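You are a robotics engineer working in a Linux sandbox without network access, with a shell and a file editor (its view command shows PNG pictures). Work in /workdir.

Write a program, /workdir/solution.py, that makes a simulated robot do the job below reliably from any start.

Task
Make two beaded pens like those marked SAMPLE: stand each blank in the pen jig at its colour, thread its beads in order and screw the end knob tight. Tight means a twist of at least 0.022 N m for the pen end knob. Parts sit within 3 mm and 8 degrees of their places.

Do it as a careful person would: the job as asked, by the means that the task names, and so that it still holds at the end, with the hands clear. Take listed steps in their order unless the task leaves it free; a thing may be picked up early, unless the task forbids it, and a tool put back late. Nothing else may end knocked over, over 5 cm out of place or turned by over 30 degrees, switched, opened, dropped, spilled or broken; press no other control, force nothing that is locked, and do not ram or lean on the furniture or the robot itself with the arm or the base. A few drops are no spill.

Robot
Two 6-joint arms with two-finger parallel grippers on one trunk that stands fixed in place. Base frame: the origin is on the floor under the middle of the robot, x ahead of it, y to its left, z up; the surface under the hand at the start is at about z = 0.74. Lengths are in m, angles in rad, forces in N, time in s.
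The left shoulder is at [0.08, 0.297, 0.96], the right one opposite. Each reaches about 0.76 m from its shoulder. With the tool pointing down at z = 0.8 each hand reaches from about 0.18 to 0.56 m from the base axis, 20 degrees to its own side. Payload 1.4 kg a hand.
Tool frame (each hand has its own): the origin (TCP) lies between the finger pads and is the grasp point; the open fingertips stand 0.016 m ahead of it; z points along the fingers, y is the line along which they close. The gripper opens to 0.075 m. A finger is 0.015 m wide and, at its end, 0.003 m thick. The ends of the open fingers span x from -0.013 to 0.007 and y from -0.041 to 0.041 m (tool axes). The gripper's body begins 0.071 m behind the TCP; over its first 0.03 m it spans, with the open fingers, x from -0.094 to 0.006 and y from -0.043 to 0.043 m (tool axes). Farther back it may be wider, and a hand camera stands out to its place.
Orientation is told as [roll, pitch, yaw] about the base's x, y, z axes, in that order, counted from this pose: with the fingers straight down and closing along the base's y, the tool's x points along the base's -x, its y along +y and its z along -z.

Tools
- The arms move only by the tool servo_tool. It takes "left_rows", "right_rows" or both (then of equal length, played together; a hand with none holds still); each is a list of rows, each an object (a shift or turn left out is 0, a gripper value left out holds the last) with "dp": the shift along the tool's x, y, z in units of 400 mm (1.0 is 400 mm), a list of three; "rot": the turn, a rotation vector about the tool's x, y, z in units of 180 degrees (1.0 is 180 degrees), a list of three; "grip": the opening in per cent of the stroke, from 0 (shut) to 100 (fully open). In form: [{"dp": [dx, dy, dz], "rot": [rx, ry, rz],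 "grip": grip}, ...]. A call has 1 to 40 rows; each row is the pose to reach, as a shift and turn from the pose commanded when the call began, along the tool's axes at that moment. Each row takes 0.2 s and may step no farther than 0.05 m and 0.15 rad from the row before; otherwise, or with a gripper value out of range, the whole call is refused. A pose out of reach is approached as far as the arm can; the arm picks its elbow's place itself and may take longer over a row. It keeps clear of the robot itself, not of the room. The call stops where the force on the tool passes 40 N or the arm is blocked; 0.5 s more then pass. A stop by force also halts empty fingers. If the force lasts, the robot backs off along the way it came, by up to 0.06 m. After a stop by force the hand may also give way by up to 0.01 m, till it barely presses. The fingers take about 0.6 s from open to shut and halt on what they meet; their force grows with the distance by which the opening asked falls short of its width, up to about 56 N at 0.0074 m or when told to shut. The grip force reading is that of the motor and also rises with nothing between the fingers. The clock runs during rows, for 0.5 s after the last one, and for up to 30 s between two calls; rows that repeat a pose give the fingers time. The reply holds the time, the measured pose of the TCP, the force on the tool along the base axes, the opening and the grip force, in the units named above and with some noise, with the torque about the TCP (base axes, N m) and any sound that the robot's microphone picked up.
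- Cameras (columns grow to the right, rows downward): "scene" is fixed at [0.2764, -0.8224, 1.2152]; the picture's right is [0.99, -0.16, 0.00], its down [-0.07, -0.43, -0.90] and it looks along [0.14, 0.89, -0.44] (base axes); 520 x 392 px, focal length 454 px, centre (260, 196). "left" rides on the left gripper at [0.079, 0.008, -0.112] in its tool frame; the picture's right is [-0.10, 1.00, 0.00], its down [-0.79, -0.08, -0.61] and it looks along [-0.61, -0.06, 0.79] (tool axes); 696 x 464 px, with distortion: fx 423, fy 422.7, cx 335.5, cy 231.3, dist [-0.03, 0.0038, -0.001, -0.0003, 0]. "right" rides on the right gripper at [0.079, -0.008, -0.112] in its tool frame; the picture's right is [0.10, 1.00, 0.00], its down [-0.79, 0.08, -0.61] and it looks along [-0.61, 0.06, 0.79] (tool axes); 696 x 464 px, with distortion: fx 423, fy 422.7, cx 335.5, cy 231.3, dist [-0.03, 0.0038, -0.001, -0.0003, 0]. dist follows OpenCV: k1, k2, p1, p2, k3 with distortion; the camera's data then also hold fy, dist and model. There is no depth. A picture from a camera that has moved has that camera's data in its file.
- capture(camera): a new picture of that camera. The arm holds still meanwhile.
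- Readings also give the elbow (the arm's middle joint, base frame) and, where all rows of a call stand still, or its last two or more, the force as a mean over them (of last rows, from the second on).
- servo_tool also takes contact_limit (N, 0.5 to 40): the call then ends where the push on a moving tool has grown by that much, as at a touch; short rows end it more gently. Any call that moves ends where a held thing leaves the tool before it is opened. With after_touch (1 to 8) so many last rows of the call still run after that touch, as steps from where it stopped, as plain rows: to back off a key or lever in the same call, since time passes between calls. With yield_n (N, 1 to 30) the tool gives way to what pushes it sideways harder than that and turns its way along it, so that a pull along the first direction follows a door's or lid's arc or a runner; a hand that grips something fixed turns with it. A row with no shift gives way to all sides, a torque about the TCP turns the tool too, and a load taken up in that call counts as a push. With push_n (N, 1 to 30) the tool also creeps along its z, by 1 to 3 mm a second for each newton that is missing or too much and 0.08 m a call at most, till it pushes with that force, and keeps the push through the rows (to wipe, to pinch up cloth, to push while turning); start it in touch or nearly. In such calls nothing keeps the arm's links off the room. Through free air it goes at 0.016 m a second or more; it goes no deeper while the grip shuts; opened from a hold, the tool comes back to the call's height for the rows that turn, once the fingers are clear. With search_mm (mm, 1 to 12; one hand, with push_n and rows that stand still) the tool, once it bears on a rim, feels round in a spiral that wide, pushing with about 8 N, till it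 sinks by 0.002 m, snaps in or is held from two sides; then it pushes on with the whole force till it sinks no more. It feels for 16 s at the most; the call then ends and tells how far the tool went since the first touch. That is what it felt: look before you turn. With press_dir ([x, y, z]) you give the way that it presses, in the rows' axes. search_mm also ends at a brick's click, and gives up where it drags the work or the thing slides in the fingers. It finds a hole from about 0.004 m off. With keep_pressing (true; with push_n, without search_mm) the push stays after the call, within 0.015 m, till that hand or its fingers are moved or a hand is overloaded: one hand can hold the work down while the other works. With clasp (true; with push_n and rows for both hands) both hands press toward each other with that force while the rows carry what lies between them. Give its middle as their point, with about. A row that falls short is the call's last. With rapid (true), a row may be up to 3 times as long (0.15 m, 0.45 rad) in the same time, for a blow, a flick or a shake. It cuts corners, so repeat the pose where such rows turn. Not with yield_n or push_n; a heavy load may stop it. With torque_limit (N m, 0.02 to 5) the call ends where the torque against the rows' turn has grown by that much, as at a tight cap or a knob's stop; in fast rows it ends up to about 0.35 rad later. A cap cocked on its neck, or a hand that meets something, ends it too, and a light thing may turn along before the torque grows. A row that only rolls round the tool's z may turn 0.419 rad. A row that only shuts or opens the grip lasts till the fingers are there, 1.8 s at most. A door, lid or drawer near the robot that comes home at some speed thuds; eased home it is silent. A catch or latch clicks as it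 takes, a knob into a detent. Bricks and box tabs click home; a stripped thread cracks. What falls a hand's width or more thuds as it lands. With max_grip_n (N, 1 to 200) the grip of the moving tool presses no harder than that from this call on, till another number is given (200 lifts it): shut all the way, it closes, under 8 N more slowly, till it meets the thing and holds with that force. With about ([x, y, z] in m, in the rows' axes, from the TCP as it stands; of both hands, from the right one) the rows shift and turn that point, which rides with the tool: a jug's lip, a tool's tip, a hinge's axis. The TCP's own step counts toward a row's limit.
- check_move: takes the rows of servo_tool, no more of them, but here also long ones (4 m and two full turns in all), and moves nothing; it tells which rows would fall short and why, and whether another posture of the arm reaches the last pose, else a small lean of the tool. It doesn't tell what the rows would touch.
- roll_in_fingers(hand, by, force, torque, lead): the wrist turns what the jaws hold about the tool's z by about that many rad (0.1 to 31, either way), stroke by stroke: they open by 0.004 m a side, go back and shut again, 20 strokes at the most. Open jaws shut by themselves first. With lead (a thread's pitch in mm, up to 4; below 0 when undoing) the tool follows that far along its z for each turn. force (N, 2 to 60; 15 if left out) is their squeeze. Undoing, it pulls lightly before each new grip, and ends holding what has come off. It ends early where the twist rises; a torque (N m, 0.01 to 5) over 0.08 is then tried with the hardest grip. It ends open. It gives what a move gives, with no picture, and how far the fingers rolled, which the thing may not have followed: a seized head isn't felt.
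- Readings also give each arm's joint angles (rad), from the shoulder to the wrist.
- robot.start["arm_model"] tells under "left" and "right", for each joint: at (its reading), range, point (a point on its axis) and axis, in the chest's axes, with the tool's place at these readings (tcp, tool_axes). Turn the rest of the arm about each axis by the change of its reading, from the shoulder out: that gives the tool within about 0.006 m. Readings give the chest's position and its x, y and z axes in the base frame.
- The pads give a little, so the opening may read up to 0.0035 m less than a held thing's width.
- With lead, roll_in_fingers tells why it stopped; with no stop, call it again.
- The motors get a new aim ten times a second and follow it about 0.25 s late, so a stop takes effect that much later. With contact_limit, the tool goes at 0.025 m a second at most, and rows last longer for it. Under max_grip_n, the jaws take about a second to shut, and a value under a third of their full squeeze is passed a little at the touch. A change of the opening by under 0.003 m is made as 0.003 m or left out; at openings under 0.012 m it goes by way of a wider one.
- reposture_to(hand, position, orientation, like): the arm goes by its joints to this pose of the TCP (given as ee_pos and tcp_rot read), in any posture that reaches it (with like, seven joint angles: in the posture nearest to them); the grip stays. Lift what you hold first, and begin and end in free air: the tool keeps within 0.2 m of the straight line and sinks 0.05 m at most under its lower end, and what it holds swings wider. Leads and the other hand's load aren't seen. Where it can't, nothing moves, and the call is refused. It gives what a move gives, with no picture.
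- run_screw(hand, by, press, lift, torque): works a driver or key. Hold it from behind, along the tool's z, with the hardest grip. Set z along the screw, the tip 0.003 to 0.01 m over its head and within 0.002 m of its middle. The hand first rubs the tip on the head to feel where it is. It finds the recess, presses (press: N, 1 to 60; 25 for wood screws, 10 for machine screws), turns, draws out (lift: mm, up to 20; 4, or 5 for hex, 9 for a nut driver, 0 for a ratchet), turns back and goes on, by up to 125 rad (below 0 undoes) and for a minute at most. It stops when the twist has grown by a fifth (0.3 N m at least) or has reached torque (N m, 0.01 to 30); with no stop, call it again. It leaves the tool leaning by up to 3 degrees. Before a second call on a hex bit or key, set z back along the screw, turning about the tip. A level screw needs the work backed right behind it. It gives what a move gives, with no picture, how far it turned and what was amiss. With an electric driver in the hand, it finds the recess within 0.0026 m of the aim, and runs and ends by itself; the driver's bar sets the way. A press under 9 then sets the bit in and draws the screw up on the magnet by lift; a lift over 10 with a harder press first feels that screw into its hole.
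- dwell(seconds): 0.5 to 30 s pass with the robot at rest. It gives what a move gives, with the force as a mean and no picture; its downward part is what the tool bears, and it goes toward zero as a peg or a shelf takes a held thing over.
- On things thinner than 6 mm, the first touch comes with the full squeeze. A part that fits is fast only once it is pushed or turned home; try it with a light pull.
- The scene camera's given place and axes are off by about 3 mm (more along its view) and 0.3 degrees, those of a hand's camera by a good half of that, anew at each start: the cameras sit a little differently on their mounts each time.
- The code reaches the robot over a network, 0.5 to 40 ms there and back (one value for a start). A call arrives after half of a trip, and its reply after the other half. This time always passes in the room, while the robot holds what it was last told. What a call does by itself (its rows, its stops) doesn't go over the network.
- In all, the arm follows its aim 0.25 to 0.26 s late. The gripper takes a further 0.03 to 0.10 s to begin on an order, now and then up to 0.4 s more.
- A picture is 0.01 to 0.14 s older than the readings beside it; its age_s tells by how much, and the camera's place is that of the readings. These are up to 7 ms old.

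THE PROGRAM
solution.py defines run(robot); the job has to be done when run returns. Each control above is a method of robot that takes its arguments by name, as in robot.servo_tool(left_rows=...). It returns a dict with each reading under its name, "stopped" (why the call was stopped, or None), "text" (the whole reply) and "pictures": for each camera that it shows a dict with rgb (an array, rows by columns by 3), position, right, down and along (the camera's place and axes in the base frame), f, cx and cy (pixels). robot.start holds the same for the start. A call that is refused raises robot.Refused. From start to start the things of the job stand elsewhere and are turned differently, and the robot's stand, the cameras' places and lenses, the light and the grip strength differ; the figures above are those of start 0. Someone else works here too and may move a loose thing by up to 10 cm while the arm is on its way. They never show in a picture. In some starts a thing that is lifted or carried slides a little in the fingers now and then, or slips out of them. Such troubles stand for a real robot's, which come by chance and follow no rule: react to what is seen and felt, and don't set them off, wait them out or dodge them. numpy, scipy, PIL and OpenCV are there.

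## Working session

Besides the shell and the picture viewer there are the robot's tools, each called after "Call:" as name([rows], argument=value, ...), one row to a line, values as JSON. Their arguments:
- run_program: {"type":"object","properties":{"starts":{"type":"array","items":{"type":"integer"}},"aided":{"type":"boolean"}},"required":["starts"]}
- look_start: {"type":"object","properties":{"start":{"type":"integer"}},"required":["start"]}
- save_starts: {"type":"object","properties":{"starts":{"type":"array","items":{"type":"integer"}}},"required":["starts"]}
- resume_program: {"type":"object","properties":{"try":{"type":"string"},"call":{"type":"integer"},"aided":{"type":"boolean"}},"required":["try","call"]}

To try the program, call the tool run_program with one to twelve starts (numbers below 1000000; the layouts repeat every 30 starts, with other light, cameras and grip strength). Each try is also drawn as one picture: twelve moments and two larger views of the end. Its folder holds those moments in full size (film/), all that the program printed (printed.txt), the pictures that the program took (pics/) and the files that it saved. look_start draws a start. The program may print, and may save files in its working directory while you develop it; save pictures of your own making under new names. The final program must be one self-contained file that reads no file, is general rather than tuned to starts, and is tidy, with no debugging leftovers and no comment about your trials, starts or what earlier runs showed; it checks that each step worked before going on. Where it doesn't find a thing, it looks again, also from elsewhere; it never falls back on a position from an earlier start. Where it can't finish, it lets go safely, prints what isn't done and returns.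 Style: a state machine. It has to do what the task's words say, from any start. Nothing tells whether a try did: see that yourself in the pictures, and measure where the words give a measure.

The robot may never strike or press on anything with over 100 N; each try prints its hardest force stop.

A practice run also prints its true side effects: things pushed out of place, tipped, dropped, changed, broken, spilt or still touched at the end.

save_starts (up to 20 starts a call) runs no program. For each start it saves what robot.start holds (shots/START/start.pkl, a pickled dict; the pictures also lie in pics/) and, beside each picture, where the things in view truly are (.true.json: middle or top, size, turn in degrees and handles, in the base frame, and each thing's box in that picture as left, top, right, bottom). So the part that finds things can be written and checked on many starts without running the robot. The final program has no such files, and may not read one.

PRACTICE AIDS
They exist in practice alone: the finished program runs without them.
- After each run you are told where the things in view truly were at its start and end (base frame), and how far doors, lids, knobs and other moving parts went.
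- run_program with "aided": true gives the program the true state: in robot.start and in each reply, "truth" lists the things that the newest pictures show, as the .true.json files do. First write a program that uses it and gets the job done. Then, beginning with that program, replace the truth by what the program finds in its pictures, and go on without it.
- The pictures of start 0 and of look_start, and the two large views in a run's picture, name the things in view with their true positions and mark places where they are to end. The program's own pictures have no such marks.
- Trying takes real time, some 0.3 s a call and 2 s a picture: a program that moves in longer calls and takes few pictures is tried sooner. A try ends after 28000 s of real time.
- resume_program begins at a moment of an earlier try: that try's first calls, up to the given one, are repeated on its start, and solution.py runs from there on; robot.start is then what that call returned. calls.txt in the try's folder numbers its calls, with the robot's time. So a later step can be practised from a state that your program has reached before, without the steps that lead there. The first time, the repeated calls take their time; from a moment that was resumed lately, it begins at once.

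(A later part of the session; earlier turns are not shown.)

```bash
cd /workdir && cat > dev/lg.sh <<'EOF'
#!/bin/bash
# lg.sh run from to : log lines between two call numbers
awk -v a=$2 -v b=$3 '{n=($1=="=="||$1=="STOP"||$1=="SOUND")?$2:$1; if(n+0>0)c=n+0; if(c>=a&&c<=b)print}' /workdir/runs/$1/log.txt | grep -v "register True" | cut -c1-${4:-140}
EOF
chmod +x dev/lg.sh; echo S0; dev/lg.sh 025_start0 130 160; tail -4 runs/025_start0/moves.txt | cut -c1-100; echo S1;  dev/lg.sh 025_start1 220 300; echo; dev/lg.sh 025_start1 735 750
```

```text
S0
   130 follow_loose d[-0.4 -0.1  0.5] e[-0.5  1.2 -1.4] T0
   131 grip 17.0 F14.0 z755.4
   133 follow_held n1 q1.60 seen0.63 loc[ 2.   0.1 10.1] tilt0.8 e[ 0.7  0.5 -0.3] T1
== 133 thread ('pink', 0) t204 real226
   136 settle n1 miss[-0.8 -0.6 -2.3]
   138 follow_held n2 q1.75 seen0.62 loc[ 2.8 -0.2  8.9] tilt0.3 e[ 1.7 -0.8  1.4] T1
   138 find_marks rod q1.61 seen1.00 d[-1.  -1.9 -0.2] at[496.4  -6.1 909.8] foot[-0.7  0.3 11.6]
   143 settle n5 miss[0.1 0.8 0. ]
   145 follow_held n2 q1.67 seen0.63 loc[ 2.7 -0.2  9. ] tilt0.2 e[ 0.5 -0.3  0.2] T1
   145 find_marks rod q1.54 seen0.90 d[-0.5  0.4  0. ] at[495.9  -5.7 909.8] foot[0.6 0.4 3.4]
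   148 follow_held n2 q1.68 seen0.63 loc[ 2.7 -0.1  9. ] tilt0.4 e[ 0.8 -0.7  1.2] T1
   148 find_marks rod q1.26 seen0.26 d[0.6 0.1 0. ] at[496.5  -5.6 909.8] foot[-0.7 -0.2 -9.6]
   153 shows_part pink 0 True
== 153 inspect ('pink', 1) t228 real252
inspect: no free way for the left hand
== 153 recover ('pink', 1) t228 real252
recover: no free way for the left hand
== 153 recover ('pink', 1) t228 real252
recover: no free way for the left hand
Not done: the pink pen lacks gold spacer, red book, gold spacer, pink ball, end knob.
Not done: the teal pen lacks purple cube, yellow daisy, white barrel, gold spacer, green ball, end knob.
146 r 6 t222.9 grip [497.3  -4.6 908.5] lag [-1.5  1.4 -0.9] dq [0.16, 0.25, -0.3, 0.35, 0.1, 0.17] 
149 r 4 t224.6 grip [497.9  -4.2 895.2] lag [-0.8  1.8  1.2] dq [0.14, 0.26, -0.77, 0.63, 0.11, 0.15
150 r 1 t225.8 grip [497.8  -4.2 895.7] lag [-0.8  1.8  1.7] dq [0.17, 0.26, -0.88, 0.75, 0.12, 0.17
151 r 7 t227.9 grip [471.9 -24.3 901.2] lag [ 6.5  4.1 -2.8] dq [-0.04, 0.84, -0.43, -1.54, 0.31, 0.
S1
   222 locate cream ball q1.10 at[ 551.3 -202.6  751.9] tilt166 e[ 234.3 -204.6    3.9] T0
   222 locate white barrel q1.56 at[ 551.2 -201.6  750.6] tilt0 e[0.2 0.4 0.6] T0
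   222 locate end knob q1.02 at[ 550.9 -201.9  748. ] tilt91 e[   4.9 -272.9    0. ] T0
== 222 pick ('teal', 2) t344 real349
   grasp right 10/25 g14 z1>22/25
   224 follow_loose d[-2.2 -1.   1. ] e[-2.  -0.6  1.6] T0
   225 settle n1 miss[ 1.7 -0.3  3.7]
   226 follow_loose d[-1.3 -0.4 -0.2] e[-1.1  0.   0.4] T0
   229 settle n3 miss[-0.1 -0.9 -1.1]
   230 follow_loose d[ 0.9  0.4 -1.1] e[-0.2  0.4 -0.8] T0
   231 grip 14.1 F15.4 z748.8
   233 follow_held n1 q0.89 seen0.63 loc[-2.5  2.1  9.4] tilt0.7 e[-0.1  2.  -0.6] T1
== 233 thread ('teal', 2) t360 real362
   236 settle n1 miss[-0.2  0.6  1.6]
   238 follow_held n2 q1.06 seen0.54 loc[ 0.5 -0.1  5.2] tilt0.1 e[-3.  -3.   2.6] T0
   238 find_marks rod q1.79 seen1.00 d[ 1.9 -0.2 -1.1] at[ 499.4 -126.   908.9] foot[-5.4 -3.  18.2]
   243 settle n5 miss[-0.3  0.5  1.3]
   245 follow_held n2 q0.95 seen0.49 loc[ 1.3 -0.1  4.8] tilt0.2 e[-3.7 -1.8  2.2] T0
   245 find_marks rod q1.79 seen0.90 d[-1.5  0.9  0. ] at[ 497.9 -125.1  908.9] foot[ 0.3 -0.7  4.8]
   248 follow_held n2 q0.87 seen0.49 loc[ 1.  -0.1  5.2] tilt1.7 e[-3.5 -2.3  1.5] T2
   248 find_marks rod q1.66 seen0.75 d[6.2 2.4 0. ] at[ 504.1 -122.7  908.9] foot[ 0.7 -0.4  2.1]
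   250 settle n1 miss[ 0.3 -0.4 -0.3]
   252 follow_held n2 q0.95 seen0.50 loc[ 0.8 -0.1  5.3] tilt0.3 e[-2.6 -1.4  3. ] T0
   252 find_marks rod q1.75 seen1.00 d[3.2 1.1 0.1] at[ 501.1 -124.   909. ] foot[-2.7 -1.3 12.5]
   254 settle n2 miss[-0.  -0.5  0.3]
   256 follow_held n2 q0.88 seen0.49 loc[ 0.9 -0.1  5.3] tilt0.3 e[-3.  -1.6  2.2] T1
   256 find_marks rod q1.76 seen0.87 d[-0.4 -0.2  0. ] at[ 500.7 -124.2  909. ] foot[ 0.3 -0.4  3.8]
   259 follow_held n2 q0.89 seen0.50 loc[ 0.6 -0.2  5.6] tilt1.4 e[-3.4 -1.5  1.6] T1
   259 find_marks rod q1.66 seen0.83 d[3.3 1.6 0. ] at[ 504.  -122.5  909. ] foot[1.8 0.1 2.1]
   261 settle n1 miss[-0.5 -0.4 -0.2]
   263 follow_held n2 q0.98 seen0.52 loc[ 0.4 -0.2  5.8] tilt0.3 e[-2.5 -1.5  2.2] T1
   263 find_marks rod q1.79 seen1.00 d[-3.1 -0.7  0. ] at[ 497.6 -124.9  909. ] foot[ 2.8  0.3 12.7]
   267 settle n4 miss[-0.6 -0.1  0.6]
   269 follow_held n2 q0.87 seen0.52 loc[0.8 0.1 5.3] tilt0.1 e[-3.5 -1.5  2.9] T0
   269 find_marks rod q1.79 seen0.89 d[-0.1 -0.   0. ] at[ 497.6 -124.9  909. ] foot[-0.1  0.4  4.4]
   274 settle n5 miss[-0.6 -0.1  0.5]
   276 follow_held n2 q0.84 seen0.52 loc[1.5 0.  4.5] tilt0.1 e[-3.7 -1.9  3. ] T1
   276 find_marks rod q1.76 seen0.87 d[0.7 0.1 0. ] at[ 498.2 -124.8  909. ] foot[-1.  -0.1  4.5]
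   279 settle n3 miss[0.1 0.2 0.6]
   281 follow_held n2 q0.87 seen0.51 loc[0.4 0.1 5.8] tilt0.1 e[-2.1 -1.5  1.8] T1
   281 find_marks rod q1.79 seen0.92 d[ 0.  -0.1  0. ] at[ 498.3 -124.8  909. ] foot[2.6 1.3 3.3]
   284 follow_held n2 q0.78 seen0.52 loc[1.5 0.  4.5] tilt0.1 e[-4.4 -2.4  3. ] T1
   284 find_marks rod q1.79 seen0.32 d[-1.8 -0.6  0. ] at[ 496.4 -125.4  909. ] foot[ 3.2  1.  -7.5]
   286 settle n1 miss[-0.1 -0.1  0.1]
   288 follow_held n2 q0.93 seen0.50 loc[ 1.3 -0.2  4.6] tilt0.3 e[-3.6 -2.   2.6] T1
   288 find_marks rod q1.82 seen1.00 d[-2.6 -0.9  0.1] at[ 495.6 -125.7  909.1] foot[ 2.7  0.6 13. ]
   293 settle n5 miss[ 0.3 -0.2  1.2]
   295 follow_held n2 q0.88 seen0.50 loc[0.6 0.2 5.6] tilt0.1 e[-2.4 -1.6  2.7] T0
   295 find_marks rod q1.76 seen0.88 d[-0.  -0.4  0. ] at[ 495.6 -126.1  909.1] foot[0.  0.5 4.1]

   738 shows_part teal 3 True
== 738 inspect ('teal', 4) t950 real993
   743 locate green ball q2.01 at[507.2  34.8 746.4] tilt0 e[-0.8 -1.2 -1.6] T0
== 743 pick ('teal', 4) t961 real1000
   grasp right 40/25 g14 z1>22/25
pick: no free way for the right hand
Not done: the pink pen lacks end knob.
Not done: the teal pen lacks green ball, end knob.
```

```bash
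cd /workdir && echo S2; dev/lg.sh 025_start2 438 510; dev/lg.sh 025_start2 585 600; echo S3; dev/lg.sh 025_start3 498 640; grep -c "^   [0-9]* settle" runs/025_start3/log.txt; grep "^==" runs/025_start3/log.txt | awk '{printf "%s %s %s%s | ", $2,$3,$4,$5}'
```

```text
S2
   440 shows_part pink 3 True
== 440 inspect ('pink', 4) t560 real599
   445 locate pink ball None
inspect: the pink ball is no longer where it was
== 445 recover ('pink', 4) t572 real606
   451 shows_part pink 3 True
== 451 survey ('pink', 4) t581 real614
   495 find_loose None
== 495 inspect ('teal', 0) t617 real667
   500 locate purple cube q1.55 at[514.3 107.  751.4] tilt151 e[-0.7 -0.  -0.6] T40
== 500 pick ('teal', 0) t647 real682
   grasp right 37/33 g14 z7>22/60
   503 follow_loose d[-0.3  0.8  0.2] e[-1.   0.8 -0.3] T40
pick: out of reach for the right hand
== 503 recover ('teal', 0) t656 real688
   510 shows_part teal -1 True
== 510 survey ('teal', 0) t673 real700
   588 shows_part pink 4 True
== 588 inspect ('teal', 0) t772 real803
   593 locate purple cube q1.48 at[515.  106.7 749.5] tilt24 e[ 0.  -0.3 -2.5] T40
== 593 pick ('teal', 0) t782 real810
   grasp right 16/32 g14 z10>22/55
   596 follow_loose d[ 1.1 -1.   0.2] e[ 1.1 -1.3 -2.3] T40
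pick: out of reach for the right hand
Not done: the pink pen lacks end knob.
Not done: the teal pen lacks purple cube, yellow daisy, white barrel, gold spacer, green ball, end knob.
S3
   499 shows_part teal 4 True
== 499 inspect ('pink', 5) t699 real700
   504 locate cream ball q0.83 at[376.1  61.5 749.1] tilt100 e[-122.9  166.5  -92.9] T0
   504 locate white barrel q0.92 at[374.7  62.4 750.9] tilt0 e[-121.3  236.4 -118.1] T1
   504 locate end knob q1.26 at[374.8  62.4 754.6] tilt93 e[ 0.8  0.4 -1.4] T0
== 504 pick ('pink', 5) t710 real708
   grasp right 169/-13 g14 z5>59/80
   507 follow_loose d[-1.6  2.  -0.6] e[-0.9  2.4 -2. ] T0
   508 settle n1 miss[0.2 1.9 2.4]
   509 follow_loose d[-4.1  2.4 -1.8] e[-3.3  2.8 -3.2] T0
pick: out of reach for the right hand
== 509 recover ('pink', 5) t721 real715
   516 shows_part pink 4 True
== 516 survey ('pink', 5) t735 real725
   560 find_loose None
== 560 inspect ('teal', 5) t769 real776
   565 locate cream ball q0.78 at[371.8  62.9 757. ] tilt66 e[-127.2  167.9  -85. ] T0
   565 locate white barrel None
   565 locate end knob q1.27 at[374.3  62.7 756.3] tilt27 e[0.3 0.7 0.3] T0
== 565 pick ('teal', 5) t796 real790
   grasp left -19/43 g14 z2>2/70
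   567 follow_loose d[-0.5 -0.1  0.1] e[-0.2  0.6  0.4] T0
   568 settle n1 miss[2.4 1.7 1. ]
   569 follow_loose d[-0.1 -0.2 -0.4] e[ 0.2  0.5 -0.1] T0
   572 settle n3 miss[ 0.  -0.  -0.6]
   573 follow_loose d[ 1.3 -0.7 -0.6] e[ 1.4 -0.2 -0.7] T0
   574 grip 13.3 F14.7 z758.5
   576 follow_held n1 q0.91 seen0.65 loc[ 4.7  0.6 11.2] tilt14.8 e[ 0.8  0.5 -1. ] T2
== 576 start_knob ('teal', 5) t810 real802
   580 settle n2 miss[-0.3  0.2  0.4]
   582 follow_held n2 q0.33 seen0.62 loc[ 1.2 -0.2 16.4] tilt0.2 e[ 9.7  0.1 -0. ] T14
   582 find_marks rod q1.23 seen1.00 d[ 0.   3.3 -1.6] at[ 497.9 -171.3  908.4] foot[ 5.9 -4.6 15.8]
   590 settle n8 miss[-0.1  0.6  2.9]
   592 follow_held n2 q0.28 seen0.64 loc[-1.6 -0.5 19.8] tilt0.2 e[12.  -1.4 -0.5] T14
   592 find_marks rod q1.20 seen1.00 d[-1.  -0.8  0. ] at[ 496.8 -172.1  908.4] foot[5.2 0.8 7.4]
   599 settle n7 miss[ 0.3 -0.6  1. ]
   601 follow_held n2 q0.50 seen0.62 loc[-6.  -1.1 25.4] tilt7.0 e[20. -2. -0.] T14
   601 find_marks rod q0.96 seen1.00 d[0.7 0.3 0. ] at[ 497.5 -171.9  908.4] foot[ 7.4 -2.5  5.9]
   604 settle n3 miss[-0.2  0.3 -1.2]
   606 follow_held n2 q0.56 seen0.62 loc[-5.1 -1.  24.4] tilt0.2 e[19.  -1.3 -1.6] T7
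   606 find_marks rod q1.19 seen0.91 d[ 0.2 -0.   0. ] at[ 497.7 -171.9  908.4] foot[-1.7  0.6  2.2]
   609 follow_held n2 q0.62 seen0.62 loc[-4.6 -0.9 23.8] tilt0.2 e[18.4 -1.5 -1.1] T7
   609 find_marks rod q1.24 seen0.35 d[0.5 0.6 0. ] at[ 498.2 -171.3  908.4] foot[-2.8  0.8 -3.2]
   611 settle n1 miss[-0.9  0.2 -2.5]
   613 follow_held n2 q0.56 seen0.62 loc[-4.4 -0.9 23.6] tilt0.3 e[18.6 -1.6 -1.4] T7
   613 find_marks rod q1.10 seen1.00 d[0.1 0.3 0.2] at[ 497.8 -171.6  908.6] foot[-1.2 -0.  10.3]
   621 settle n8 miss[ 0.1  0.5 -0.3]
   623 follow_held n2 q0.53 seen0.62 loc[-4.4 -0.9 23.6] tilt0.1 e[17.8 -1.1 -1.6] T7
   623 find_marks rod q1.12 seen0.99 d[0.3 0.3 0. ] at[ 498.1 -171.3  908.6] foot[-0.3  0.2  3.1]
   626 follow_held n2 q0.65 seen0.62 loc[-3.4 -0.7 22.4] tilt0.2 e[16.6 -0.5 -1.7] T7
   626 find_marks rod q1.29 seen0.38 d[0.  0.1 0. ] at[ 498.1 -171.3  908.6] foot[-1.5 -0.2 -3. ]
   629 find_marks green ball q1.37 seen1.00 d[ 1.  -2.1  0.8] at[ 497.6 -173.6  894.1] foot[-4.8  3.3 15.4]
   633 find_marks green ball q1.38 seen1.00 d[-0.8 -1.  -4.8] at[ 497.9 -174.3  894.4] foot[-3.9  4.2 25.3]
== 634 start_knob ('teal', 5) t875 real873
start_knob: out of reach for the left hand
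Not done: the pink pen lacks end knob.
Not done: the teal pen lacks end knob.
60
0 survey Nonet0 | 52 inspect ('pink',-1) | 57 pick ('pink',-1) | 69 stand ('pink',-1) | 83 inspect ('teal',-1) | 88 pick ('teal',-1) | 99 stand ('teal',-1) | 114 inspect ('pink',0) | 119 pick ('pink',0) | 129 thread ('pink',0) | 157 inspect ('pink',1) | 162 pick ('pink',1) | 174 thread ('pink',1) | 195 inspect ('pink',2) | 200 pick ('pink',2) | 212 thread ('pink',2) | 230 inspect ('pink',3) | 235 pick ('pink',3) | 246 thread ('pink',3) | 268 inspect ('pink',4) | 273 pick ('pink',4) | 283 thread ('pink',4) | 306 inspect ('teal',0) | 311 pick ('teal',0) | 323 thread ('teal',0) | 355 inspect ('teal',1) | 360 pick ('teal',1) | 372 thread ('teal',1) | 389 inspect ('teal',2) | 394 pick ('teal',2) | 405 thread ('teal',2) | 426 inspect ('teal',3) | 431 pick ('teal',3) | 442 thread ('teal',3) | 460 inspect ('teal',4) | 465 pick ('teal',4) | 477 thread ('teal',4) | 499 inspect ('pink',5) | 504 pick ('pink',5) | 509 recover ('pink',5) | 516 survey ('pink',5) | 560 inspect ('teal',5) | 565 pick ('teal',5) | 576 start_knob ('teal',5) | 634 start_knob ('teal',5) | 
```

```bash
cd /workdir && rm -f tmp/a.png; python dev/ov.py 6 follow_loose,follow_held,locate 025_start1:230-245 025_start3:504-509 025_start3:565-592
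```

```text
(no output)
```

View /workdir/tmp/a.png

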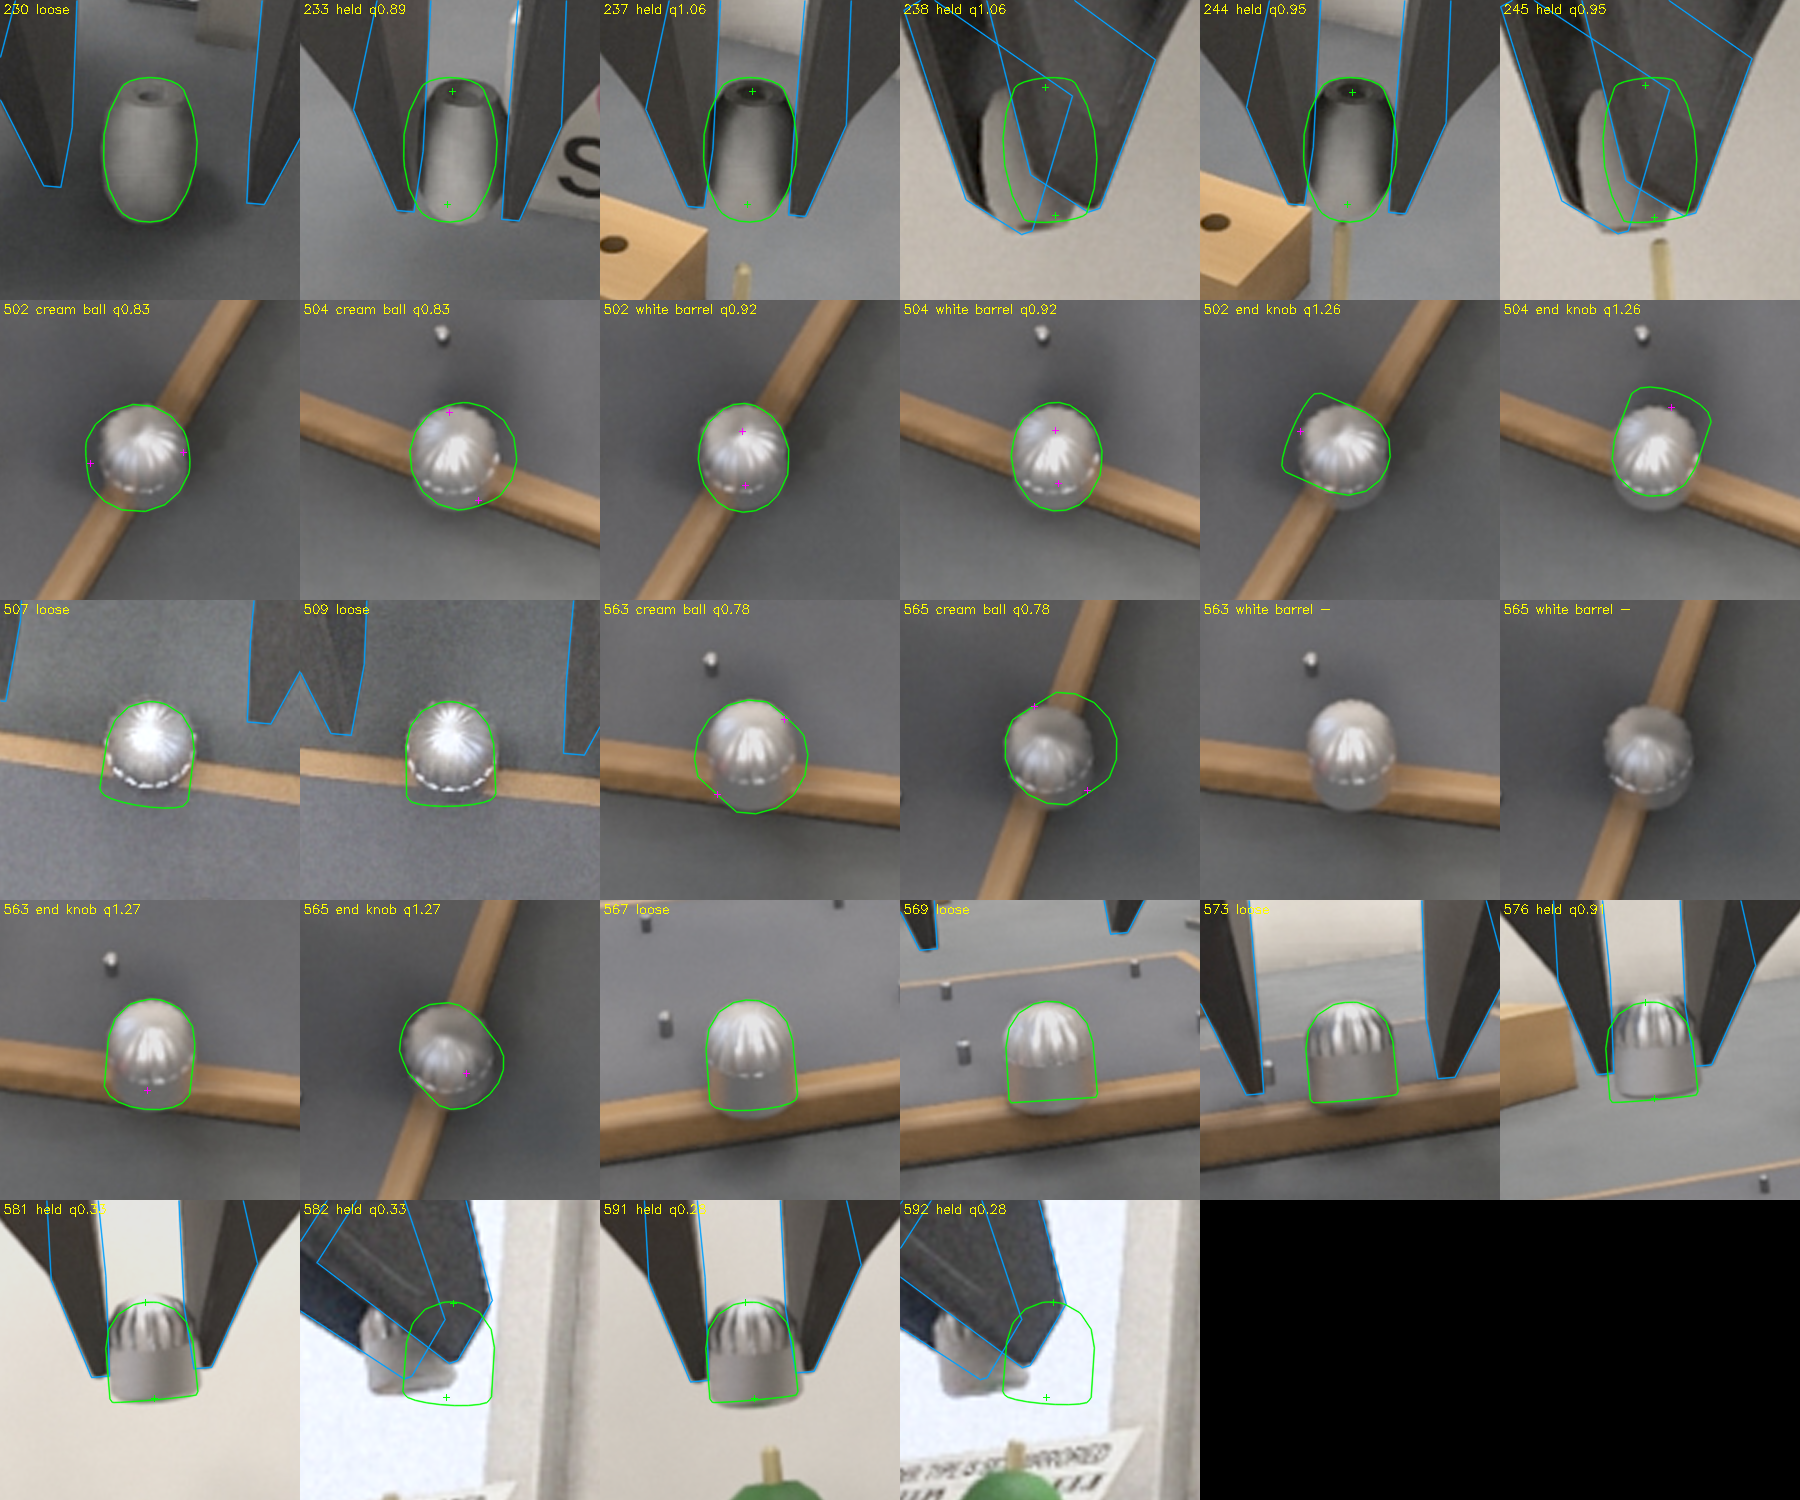

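```bash
cd /workdir && ls && wc -l src/* && cat src/00_head.py src/10_geom.py src/20_arm.py
```

```text
dev
pics
runs
shots
solution.py
src
start0
tmp
    30 src/00_head.py
   100 src/10_geom.py
   211 src/20_arm.py
   281 src/30_rig.py
   134 src/40_calib.py
   263 src/50_parts.py
   320 src/60_scene.py
   249 src/70_plan.py
   100 src/75_look.py
   516 src/80_job.py
  2204 total
"""Make two beaded pens: stand the blanks in the jig, thread the beads, screw the knobs on.

The arms calibrate themselves from their own pictures, find every part by fitting
its shape to what the cameras show, and line parts up with the rod while one hand
holds the part and the other hand's camera watches from the side.
"""
import collections
import dataclasses
import enum
import itertools
import math
from dataclasses import dataclass

import cv2
import numpy as np
from scipy import ndimage
from scipy.sparse.csgraph import shortest_path
from scipy.spatial.distance import cdist
from scipy.spatial.transform import Rotation

MM = 1e-3
DEG = math.pi / 180
UP = np.array([0.0, 0.0, 1.0])
TABLE = 0.74


class Setback(Exception):
    """A step did not work out and has to be tried again or given up."""


# ---------------------------------------------------------------- geometry

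def rot_x(a):
    c, s = math.cos(a), math.sin(a)
    return np.array([[1, 0, 0], [0, c, -s], [0, s, c]])


def rot_y(a):
    c, s = math.cos(a), math.sin(a)
    return np.array([[c, 0, s], [0, 1, 0], [-s, 0, c]])


def rot_z(a):
    c, s = math.cos(a), math.sin(a)
    return np.array([[c, -s, 0], [s, c, 0], [0, 0, 1]])


def rot_exp(vector):
    return cv2.Rodrigues(np.asarray(vector, float))[0]


def rot_log(matrix):
    return Rotation.from_matrix(matrix).as_rotvec()


def norm(v):
    return np.linalg.norm(v, axis=-1)


def unit(v):
    v = np.asarray(v, float)
    return v / np.maximum(norm(v), 1e-12)[..., None]


def angle_between(a, b):
    return math.acos(np.clip(unit(a) @ unit(b), -1, 1))


def swing(a, b):
    """The smallest rotation that takes direction a to direction b."""
    axis = np.cross(a, b)
    if norm(axis) < 1e-9:
        axis = np.cross(a, [0.3, 0.5, 0.8])
    return rot_exp(unit(axis) * angle_between(a, b))


def wrap(a):
    return (a + math.pi) % (2 * math.pi) - math.pi


def level(v):
    return np.array([v[0], v[1], 0.0])


def heading(v):
    return math.atan2(v[1], v[0])


def intersect(origins, directions):
    """The point nearest to a bundle of rays."""
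    d = unit(directions)
    across = np.eye(3) - d[:, :, None] * d[:, None, :]
    return np.linalg.solve(across.sum(0) + 1e-9 * np.eye(3), np.einsum('nij,nj->i', across, origins))


@dataclass
class Pose:
    p: np.ndarray
    R: np.ndarray

    def __matmul__(self, other):
        return Pose(self.p + self.R @ other.p, self.R @ other.R)

    def inverse(self):
        return Pose(-self.R.T @ self.p, self.R.T)

    def apply(self, points):
        return np.asarray(points) @ self.R.T + self.p

    def local(self, points):
        return (np.asarray(points) - self.p) @ self.R

    def shifted(self, shift):
        return Pose(self.p + shift, self.R)

    def turned(self, R, about):
        return Pose(about + R @ (self.p - about), R @ self.R)

    def toward(self, other, t):
        return Pose(self.p + t * (other.p - self.p), self.R @ rot_exp(t * rot_log(self.R.T @ other.R)))


FINGERS_DOWN = np.diag([-1.0, 1.0, -1.0])


def attitude(yaw, pitch, roll=0.0):
    """Tool axes for fingers that point down, raised by pitch toward the heading yaw."""
    return rot_z(yaw) @ rot_y(-pitch) @ rot_x(roll) @ FINGERS_DOWN


# ---------------------------------------------------------------- arm model

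JOINT_LOW = np.array([-2.583, -1.536, 0.26, -1.536, 0.035, -2.059])
JOINT_HIGH = np.array([3.019, 2.059, 3.054, 1.536, 3.107, 2.059])
UPPER_ARM = 0.264
FOREARM = np.array([-0.06, 0.0, 0.245])
WRIST_LINK = 0.074
WRIST_TO_TCP = np.array([0.044, 0.0, 0.1663])
JOINT_SAG = np.array([0.0, 0.04, 0.04, 0.45, 0.55, 0.0]) * DEG      # per N m of gravity load
JOINT_PLAY = np.array([0.11, 0.0, 0.0, 0.09, 0.09, 0.0]) * DEG
CAMERA_TURN = {'left': [-0.49604, -0.54753, 1.60175], 'right': [-0.53352, -0.48400, 1.41570]}
FULL_GAP = 0.075
FINGER_TIP = 0.0153
# Sections through a finger in tool axes: z, x of the back edge, x of the front edge, thickness.
FINGER_SECTIONS = np.array([[FINGER_TIP, -0.0058, 0.006, 0.0028], [-0.011, -0.0262, 0.006, 0.0073],
                            [-0.035, -0.050, 0.007, 0.022], [-0.052, -0.094, 0.007, 0.035],
                            [-0.062, -0.094, 0.007, 0.035]])


def finger_corners(gap, sign, first=0, last=None):
    return np.array([[x, sign * (gap / 2 + y), z] for z, back, front, thick in FINGER_SECTIONS[first:last]
                     for x in (back, front) for y in (0, thick)])


def finger_spheres():
    """Spheres (x, y from the pad, z, radius) that fill one finger."""
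    spheres = []
    for z in (0.0141, 0.0115, 0.0085, 0.005, 0.001, -0.0035, -0.009, -0.015, -0.022, -0.031, -0.042, -0.054):
        back, front, thick = (np.interp(-z, -FINGER_SECTIONS[:, 0], FINGER_SECTIONS[:, i]) for i in (1, 2, 3))
        radius = min(thick / 2, 0.009)
        count = math.ceil((front - back - 2 * radius) / (1.8 * radius)) + 1
        for x in np.linspace(back + radius, front - radius, count):
            spheres += [(x, y, z, radius) for y in {radius, thick - radius}]
    return np.array(spheres)


FINGER_SPHERES = finger_spheres()
BODY_SPHERES = np.array([(x, y, -0.075, 0.016) for x in (-0.08, -0.055, -0.03, -0.005) for y in (-0.035, 0, 0.035)]
                        + [(-0.044, 0, z, 0.032) for z in (-0.11, -0.14, -0.17)]
                        + [(x, 0, -0.12, 0.01) for x in (0.0, 0.02, 0.04, 0.06)])


class Hand:
    """One arm: its kinematics, its calibration and what it was last told and last read."""

    def __init__(self, name, chest):
        self.name = name
        self.side = 1 if name == 'left' else -1
        self.base = np.array([0.06, 0.3 * self.side, 0.0]) + chest
        self.tool_at_zero = np.array([[1.0, 0, 0], [0, 0, -self.side], [0, self.side, 0]])
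        self.mount = Pose(np.array([0.079, 0.0078 * self.side, -0.1124]), rot_exp(CAMERA_TURN[name]))
        self.offsets = np.zeros(6)      # true minus read zero of each joint
        self.shift = np.zeros(3)        # true minus read place of the whole arm
        self.gain = np.ones(3)          # takes the colour cast out of its camera's pictures
        self.lag = 0.0          # the side of its play on which the first joint rests
        self.told = None        # commanded joint angles
        self.read = None        # joint angles that the motors report
        self.gap = FULL_GAP
        self.rest = self.solve(Pose(np.array([0.29, 0.33 * self.side, 1.0]), attitude(0, 0.3)))
        self.load = np.zeros((0, 4))    # spheres, in tool axes, around what the fingers hold

    def chain(self, q):
        """The tool pose, and a point on and the direction of each joint's axis."""
        plane = rot_z(-self.side * q[0])
        link = plane @ rot_y(q[1] + q[2] + q[3])
        shoulder = self.base + 0.02 * plane[:, 0]
        elbow = shoulder + plane @ rot_y(q[1])[:, 2] * UPPER_ARM
        knuckle = elbow + plane @ rot_y(q[1] + q[2]) @ FOREARM
        wrist = knuckle + link[:, 2] * WRIST_LINK
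        flange = link @ rot_x(-self.side * q[4])
        R = flange @ rot_y(q[5]) @ self.tool_at_zero
        points = np.array([self.base, shoulder, elbow, knuckle, wrist, wrist])
        axes = np.array([-self.side * UP, *[plane[:, 1]] * 3, -self.side * link[:, 0], flange[:, 1]])
        return Pose(wrist + R @ WRIST_TO_TCP, R), points, axes

    def solve(self, pose):
        """Joint angles of the ideal arm for a tool pose; None out of reach."""
        wrist = pose.p - pose.R @ WRIST_TO_TCP - self.base
        azimuth = heading(wrist)
        R = rot_z(-azimuth) @ pose.R
        yaw = math.acos(min(1.0, max(-1.0, -self.side * R[1, 2])))
        pitch = (math.atan2(R[0, 2], R[2, 2]) + 1) % (2 * math.pi) - 1
        out = math.hypot(wrist[0], wrist[1]) - 0.02 - WRIST_LINK * math.sin(pitch)
        high = wrist[2] - WRIST_LINK * math.cos(pitch)
        forearm = math.hypot(FOREARM[0], FOREARM[2])
        cosine = (out ** 2 + high ** 2 - UPPER_ARM ** 2 - forearm ** 2) / (2 * UPPER_ARM * forearm)
        if abs(cosine) > 1:
            return None
        bend = math.acos(cosine)
        shoulder = math.atan2(out, high) - math.atan2(forearm * math.sin(bend), UPPER_ARM + forearm * cosine)
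        elbow = bend - math.atan2(FOREARM[0], FOREARM[2])
        rest = (rot_y(pitch) @ rot_x(-self.side * yaw)).T @ R @ self.tool_at_zero.T
        return np.array([-self.side * azimuth, shoulder, elbow, pitch - shoulder - elbow, yaw,
                         math.atan2(rest[0, 2], rest[0, 0])])

    def error(self, q):
        """True minus read joint angles: the zero offsets and the give under gravity."""
        tool, points, axes = self.chain(q)
        masses = np.array([1.3, 1.0, 0.45, 1.1])
        centres = np.array([points[1:3].mean(0), points[2:4].mean(0), points[3:5].mean(0),
                            points[4] + 0.058 * tool.R[:, 2]])
        load = np.zeros(6)
        for j in range(1, 5):
            lever = masses[j - 1:] @ (centres[j - 1:] - points[j])
            load[j] = 9.81 * (axes[j, 1] * lever[0] - axes[j, 0] * lever[1])
        return self.offsets + JOINT_SAG * load + JOINT_PLAY * np.tanh(load / 0.05)

    def true_joints(self, q, lag=0.0):
        true = q + self.error(q)
        true[0] -= lag * JOINT_PLAY[0]
        return true

    def pose_at(self, q, lag=0.0):
        return self.chain(self.true_joints(q, lag))[0].shifted(self.shift)

    @property
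    def pose(self):
        return self.pose_at(self.read, self.lag)

    @property
    def aim(self):
        return self.pose_at(self.told)

    def joints_for(self, pose, margin=0.03):
        """The joint angles to command so that the tool truly gets there; None out of reach."""
        q = self.solve(pose.shifted(-self.shift))
        if q is None:
            return None
        q = q - self.error(q)
        return q if self.freedom(q) > margin else None

    @staticmethod
    def freedom(q):
        return min((q - JOINT_LOW).min(), (JOINT_HIGH - q).min())

    def tool_spheres(self, gap):
        fingers = [(FINGER_SPHERES + [0, gap / 2, 0, 0]) * [1, sign, 1, 1] for sign in (-1, 1)]
        camera = np.r_[self.mount.apply([0, 0, -0.012]), 0.018]
        return np.vstack([*fingers, BODY_SPHERES, camera])

    def spheres(self, q, gap, loaded=False):
        """Spheres (x, y, z, radius) around fingers, gripper, camera and arm at commanded angles q."""
        tool, points, axes = self.chain(self.true_joints(q))
        local = np.vstack([self.tool_spheres(gap), self.load[:loaded * len(self.load)]])
        motor = -self.side * axes[4]
        links = [(*(points[4] + d * motor), 0.037) for d in (0.045, 0.07)]
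        for a, b, count, radius in ((4, 3, 3, 0.04), (3, 2, 8, 0.045), (2, 1, 6, 0.05)):
            links += [(*point, radius) for point in np.linspace(points[a], points[b], count)[1:]]
        return np.vstack([np.c_[tool.apply(local[:, :3]), local[:, 3]], links]) + np.r_[self.shift, 0]


@dataclass
class Solid:
    """An upright box, grown sideways by a radius; with no length and width it is a cylinder."""
    x: float
    y: float
    low: float
    high: float
    radius: float = 0.0
    length: float = 0.0
    width: float = 0.0
    yaw: float = 0.0

    @classmethod
    def around(cls, points):
        (x, y), (length, width), degrees = cv2.minAreaRect(np.float32(points[:, :2]))
        return cls(x, y, points[:, 2].min(), points[:, 2].max(), 0.0, length, width, degrees * DEG)

    @property
    def frame(self):
        return Pose(np.array([self.x, self.y, (self.low + self.high) / 2]), rot_z(self.yaw))

    @property
    def halves(self):
        return np.array([self.length / 2 + self.radius, self.width / 2 + self.radius, (self.high - self.low) / 2])

    @property
    def corners(self):
        return self.frame.apply(np.array(list(itertools.product((-1, 1), repeat=3))) * self.halves)

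    def may_hide(self, point, eye):
        """False where the point and the eye lie outside the same face."""
        a, b = self.frame.local([point, eye])
        return not ((np.minimum(abs(a), abs(b)) > self.halves) & (a * b > 0)).any()


class Space:
    """The table and the solids on it."""

    def __init__(self, solids=()):
        rows = [(s.x, s.y, s.low, s.high, s.radius, s.length / 2, s.width / 2, s.yaw) for s in solids]
        self.solids = np.array(rows).reshape(-1, 8)

    def distances(self, spheres):
        """How far each sphere is from each solid."""
        x, y, low, high, radius, length, width, yaw = self.solids.T
        dx, dy, z = spheres[:, :1] - x, spheres[:, 1:2] - y, spheres[:, 2:3]
        along, across = abs(dx * np.cos(yaw) + dy * np.sin(yaw)) - length, abs(dy * np.cos(yaw) - dx * np.sin(yaw)) - width
        side = np.hypot(np.maximum(along, 0), np.maximum(across, 0)) + np.minimum(np.maximum(along, across), 0) - radius
        over = np.maximum(z - high, low - z)
        return np.hypot(np.maximum(side, 0), np.maximum(over, 0)) + np.minimum(np.maximum(side, over), 0) - spheres[:, 3:]

    def clearance(self, spheres, table=True):
        floor = (spheres[:, 2] - spheres[:, 3]).min() - TABLE if table else 1.0
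        return min(floor, self.distances(spheres).min(initial=1.0))


def separation(a, b):
    """The smallest gap between two sets of spheres."""
    return (cdist(a[:, :3], b[:, :3]) - a[:, 3:] - b[:, 3]).min()
```

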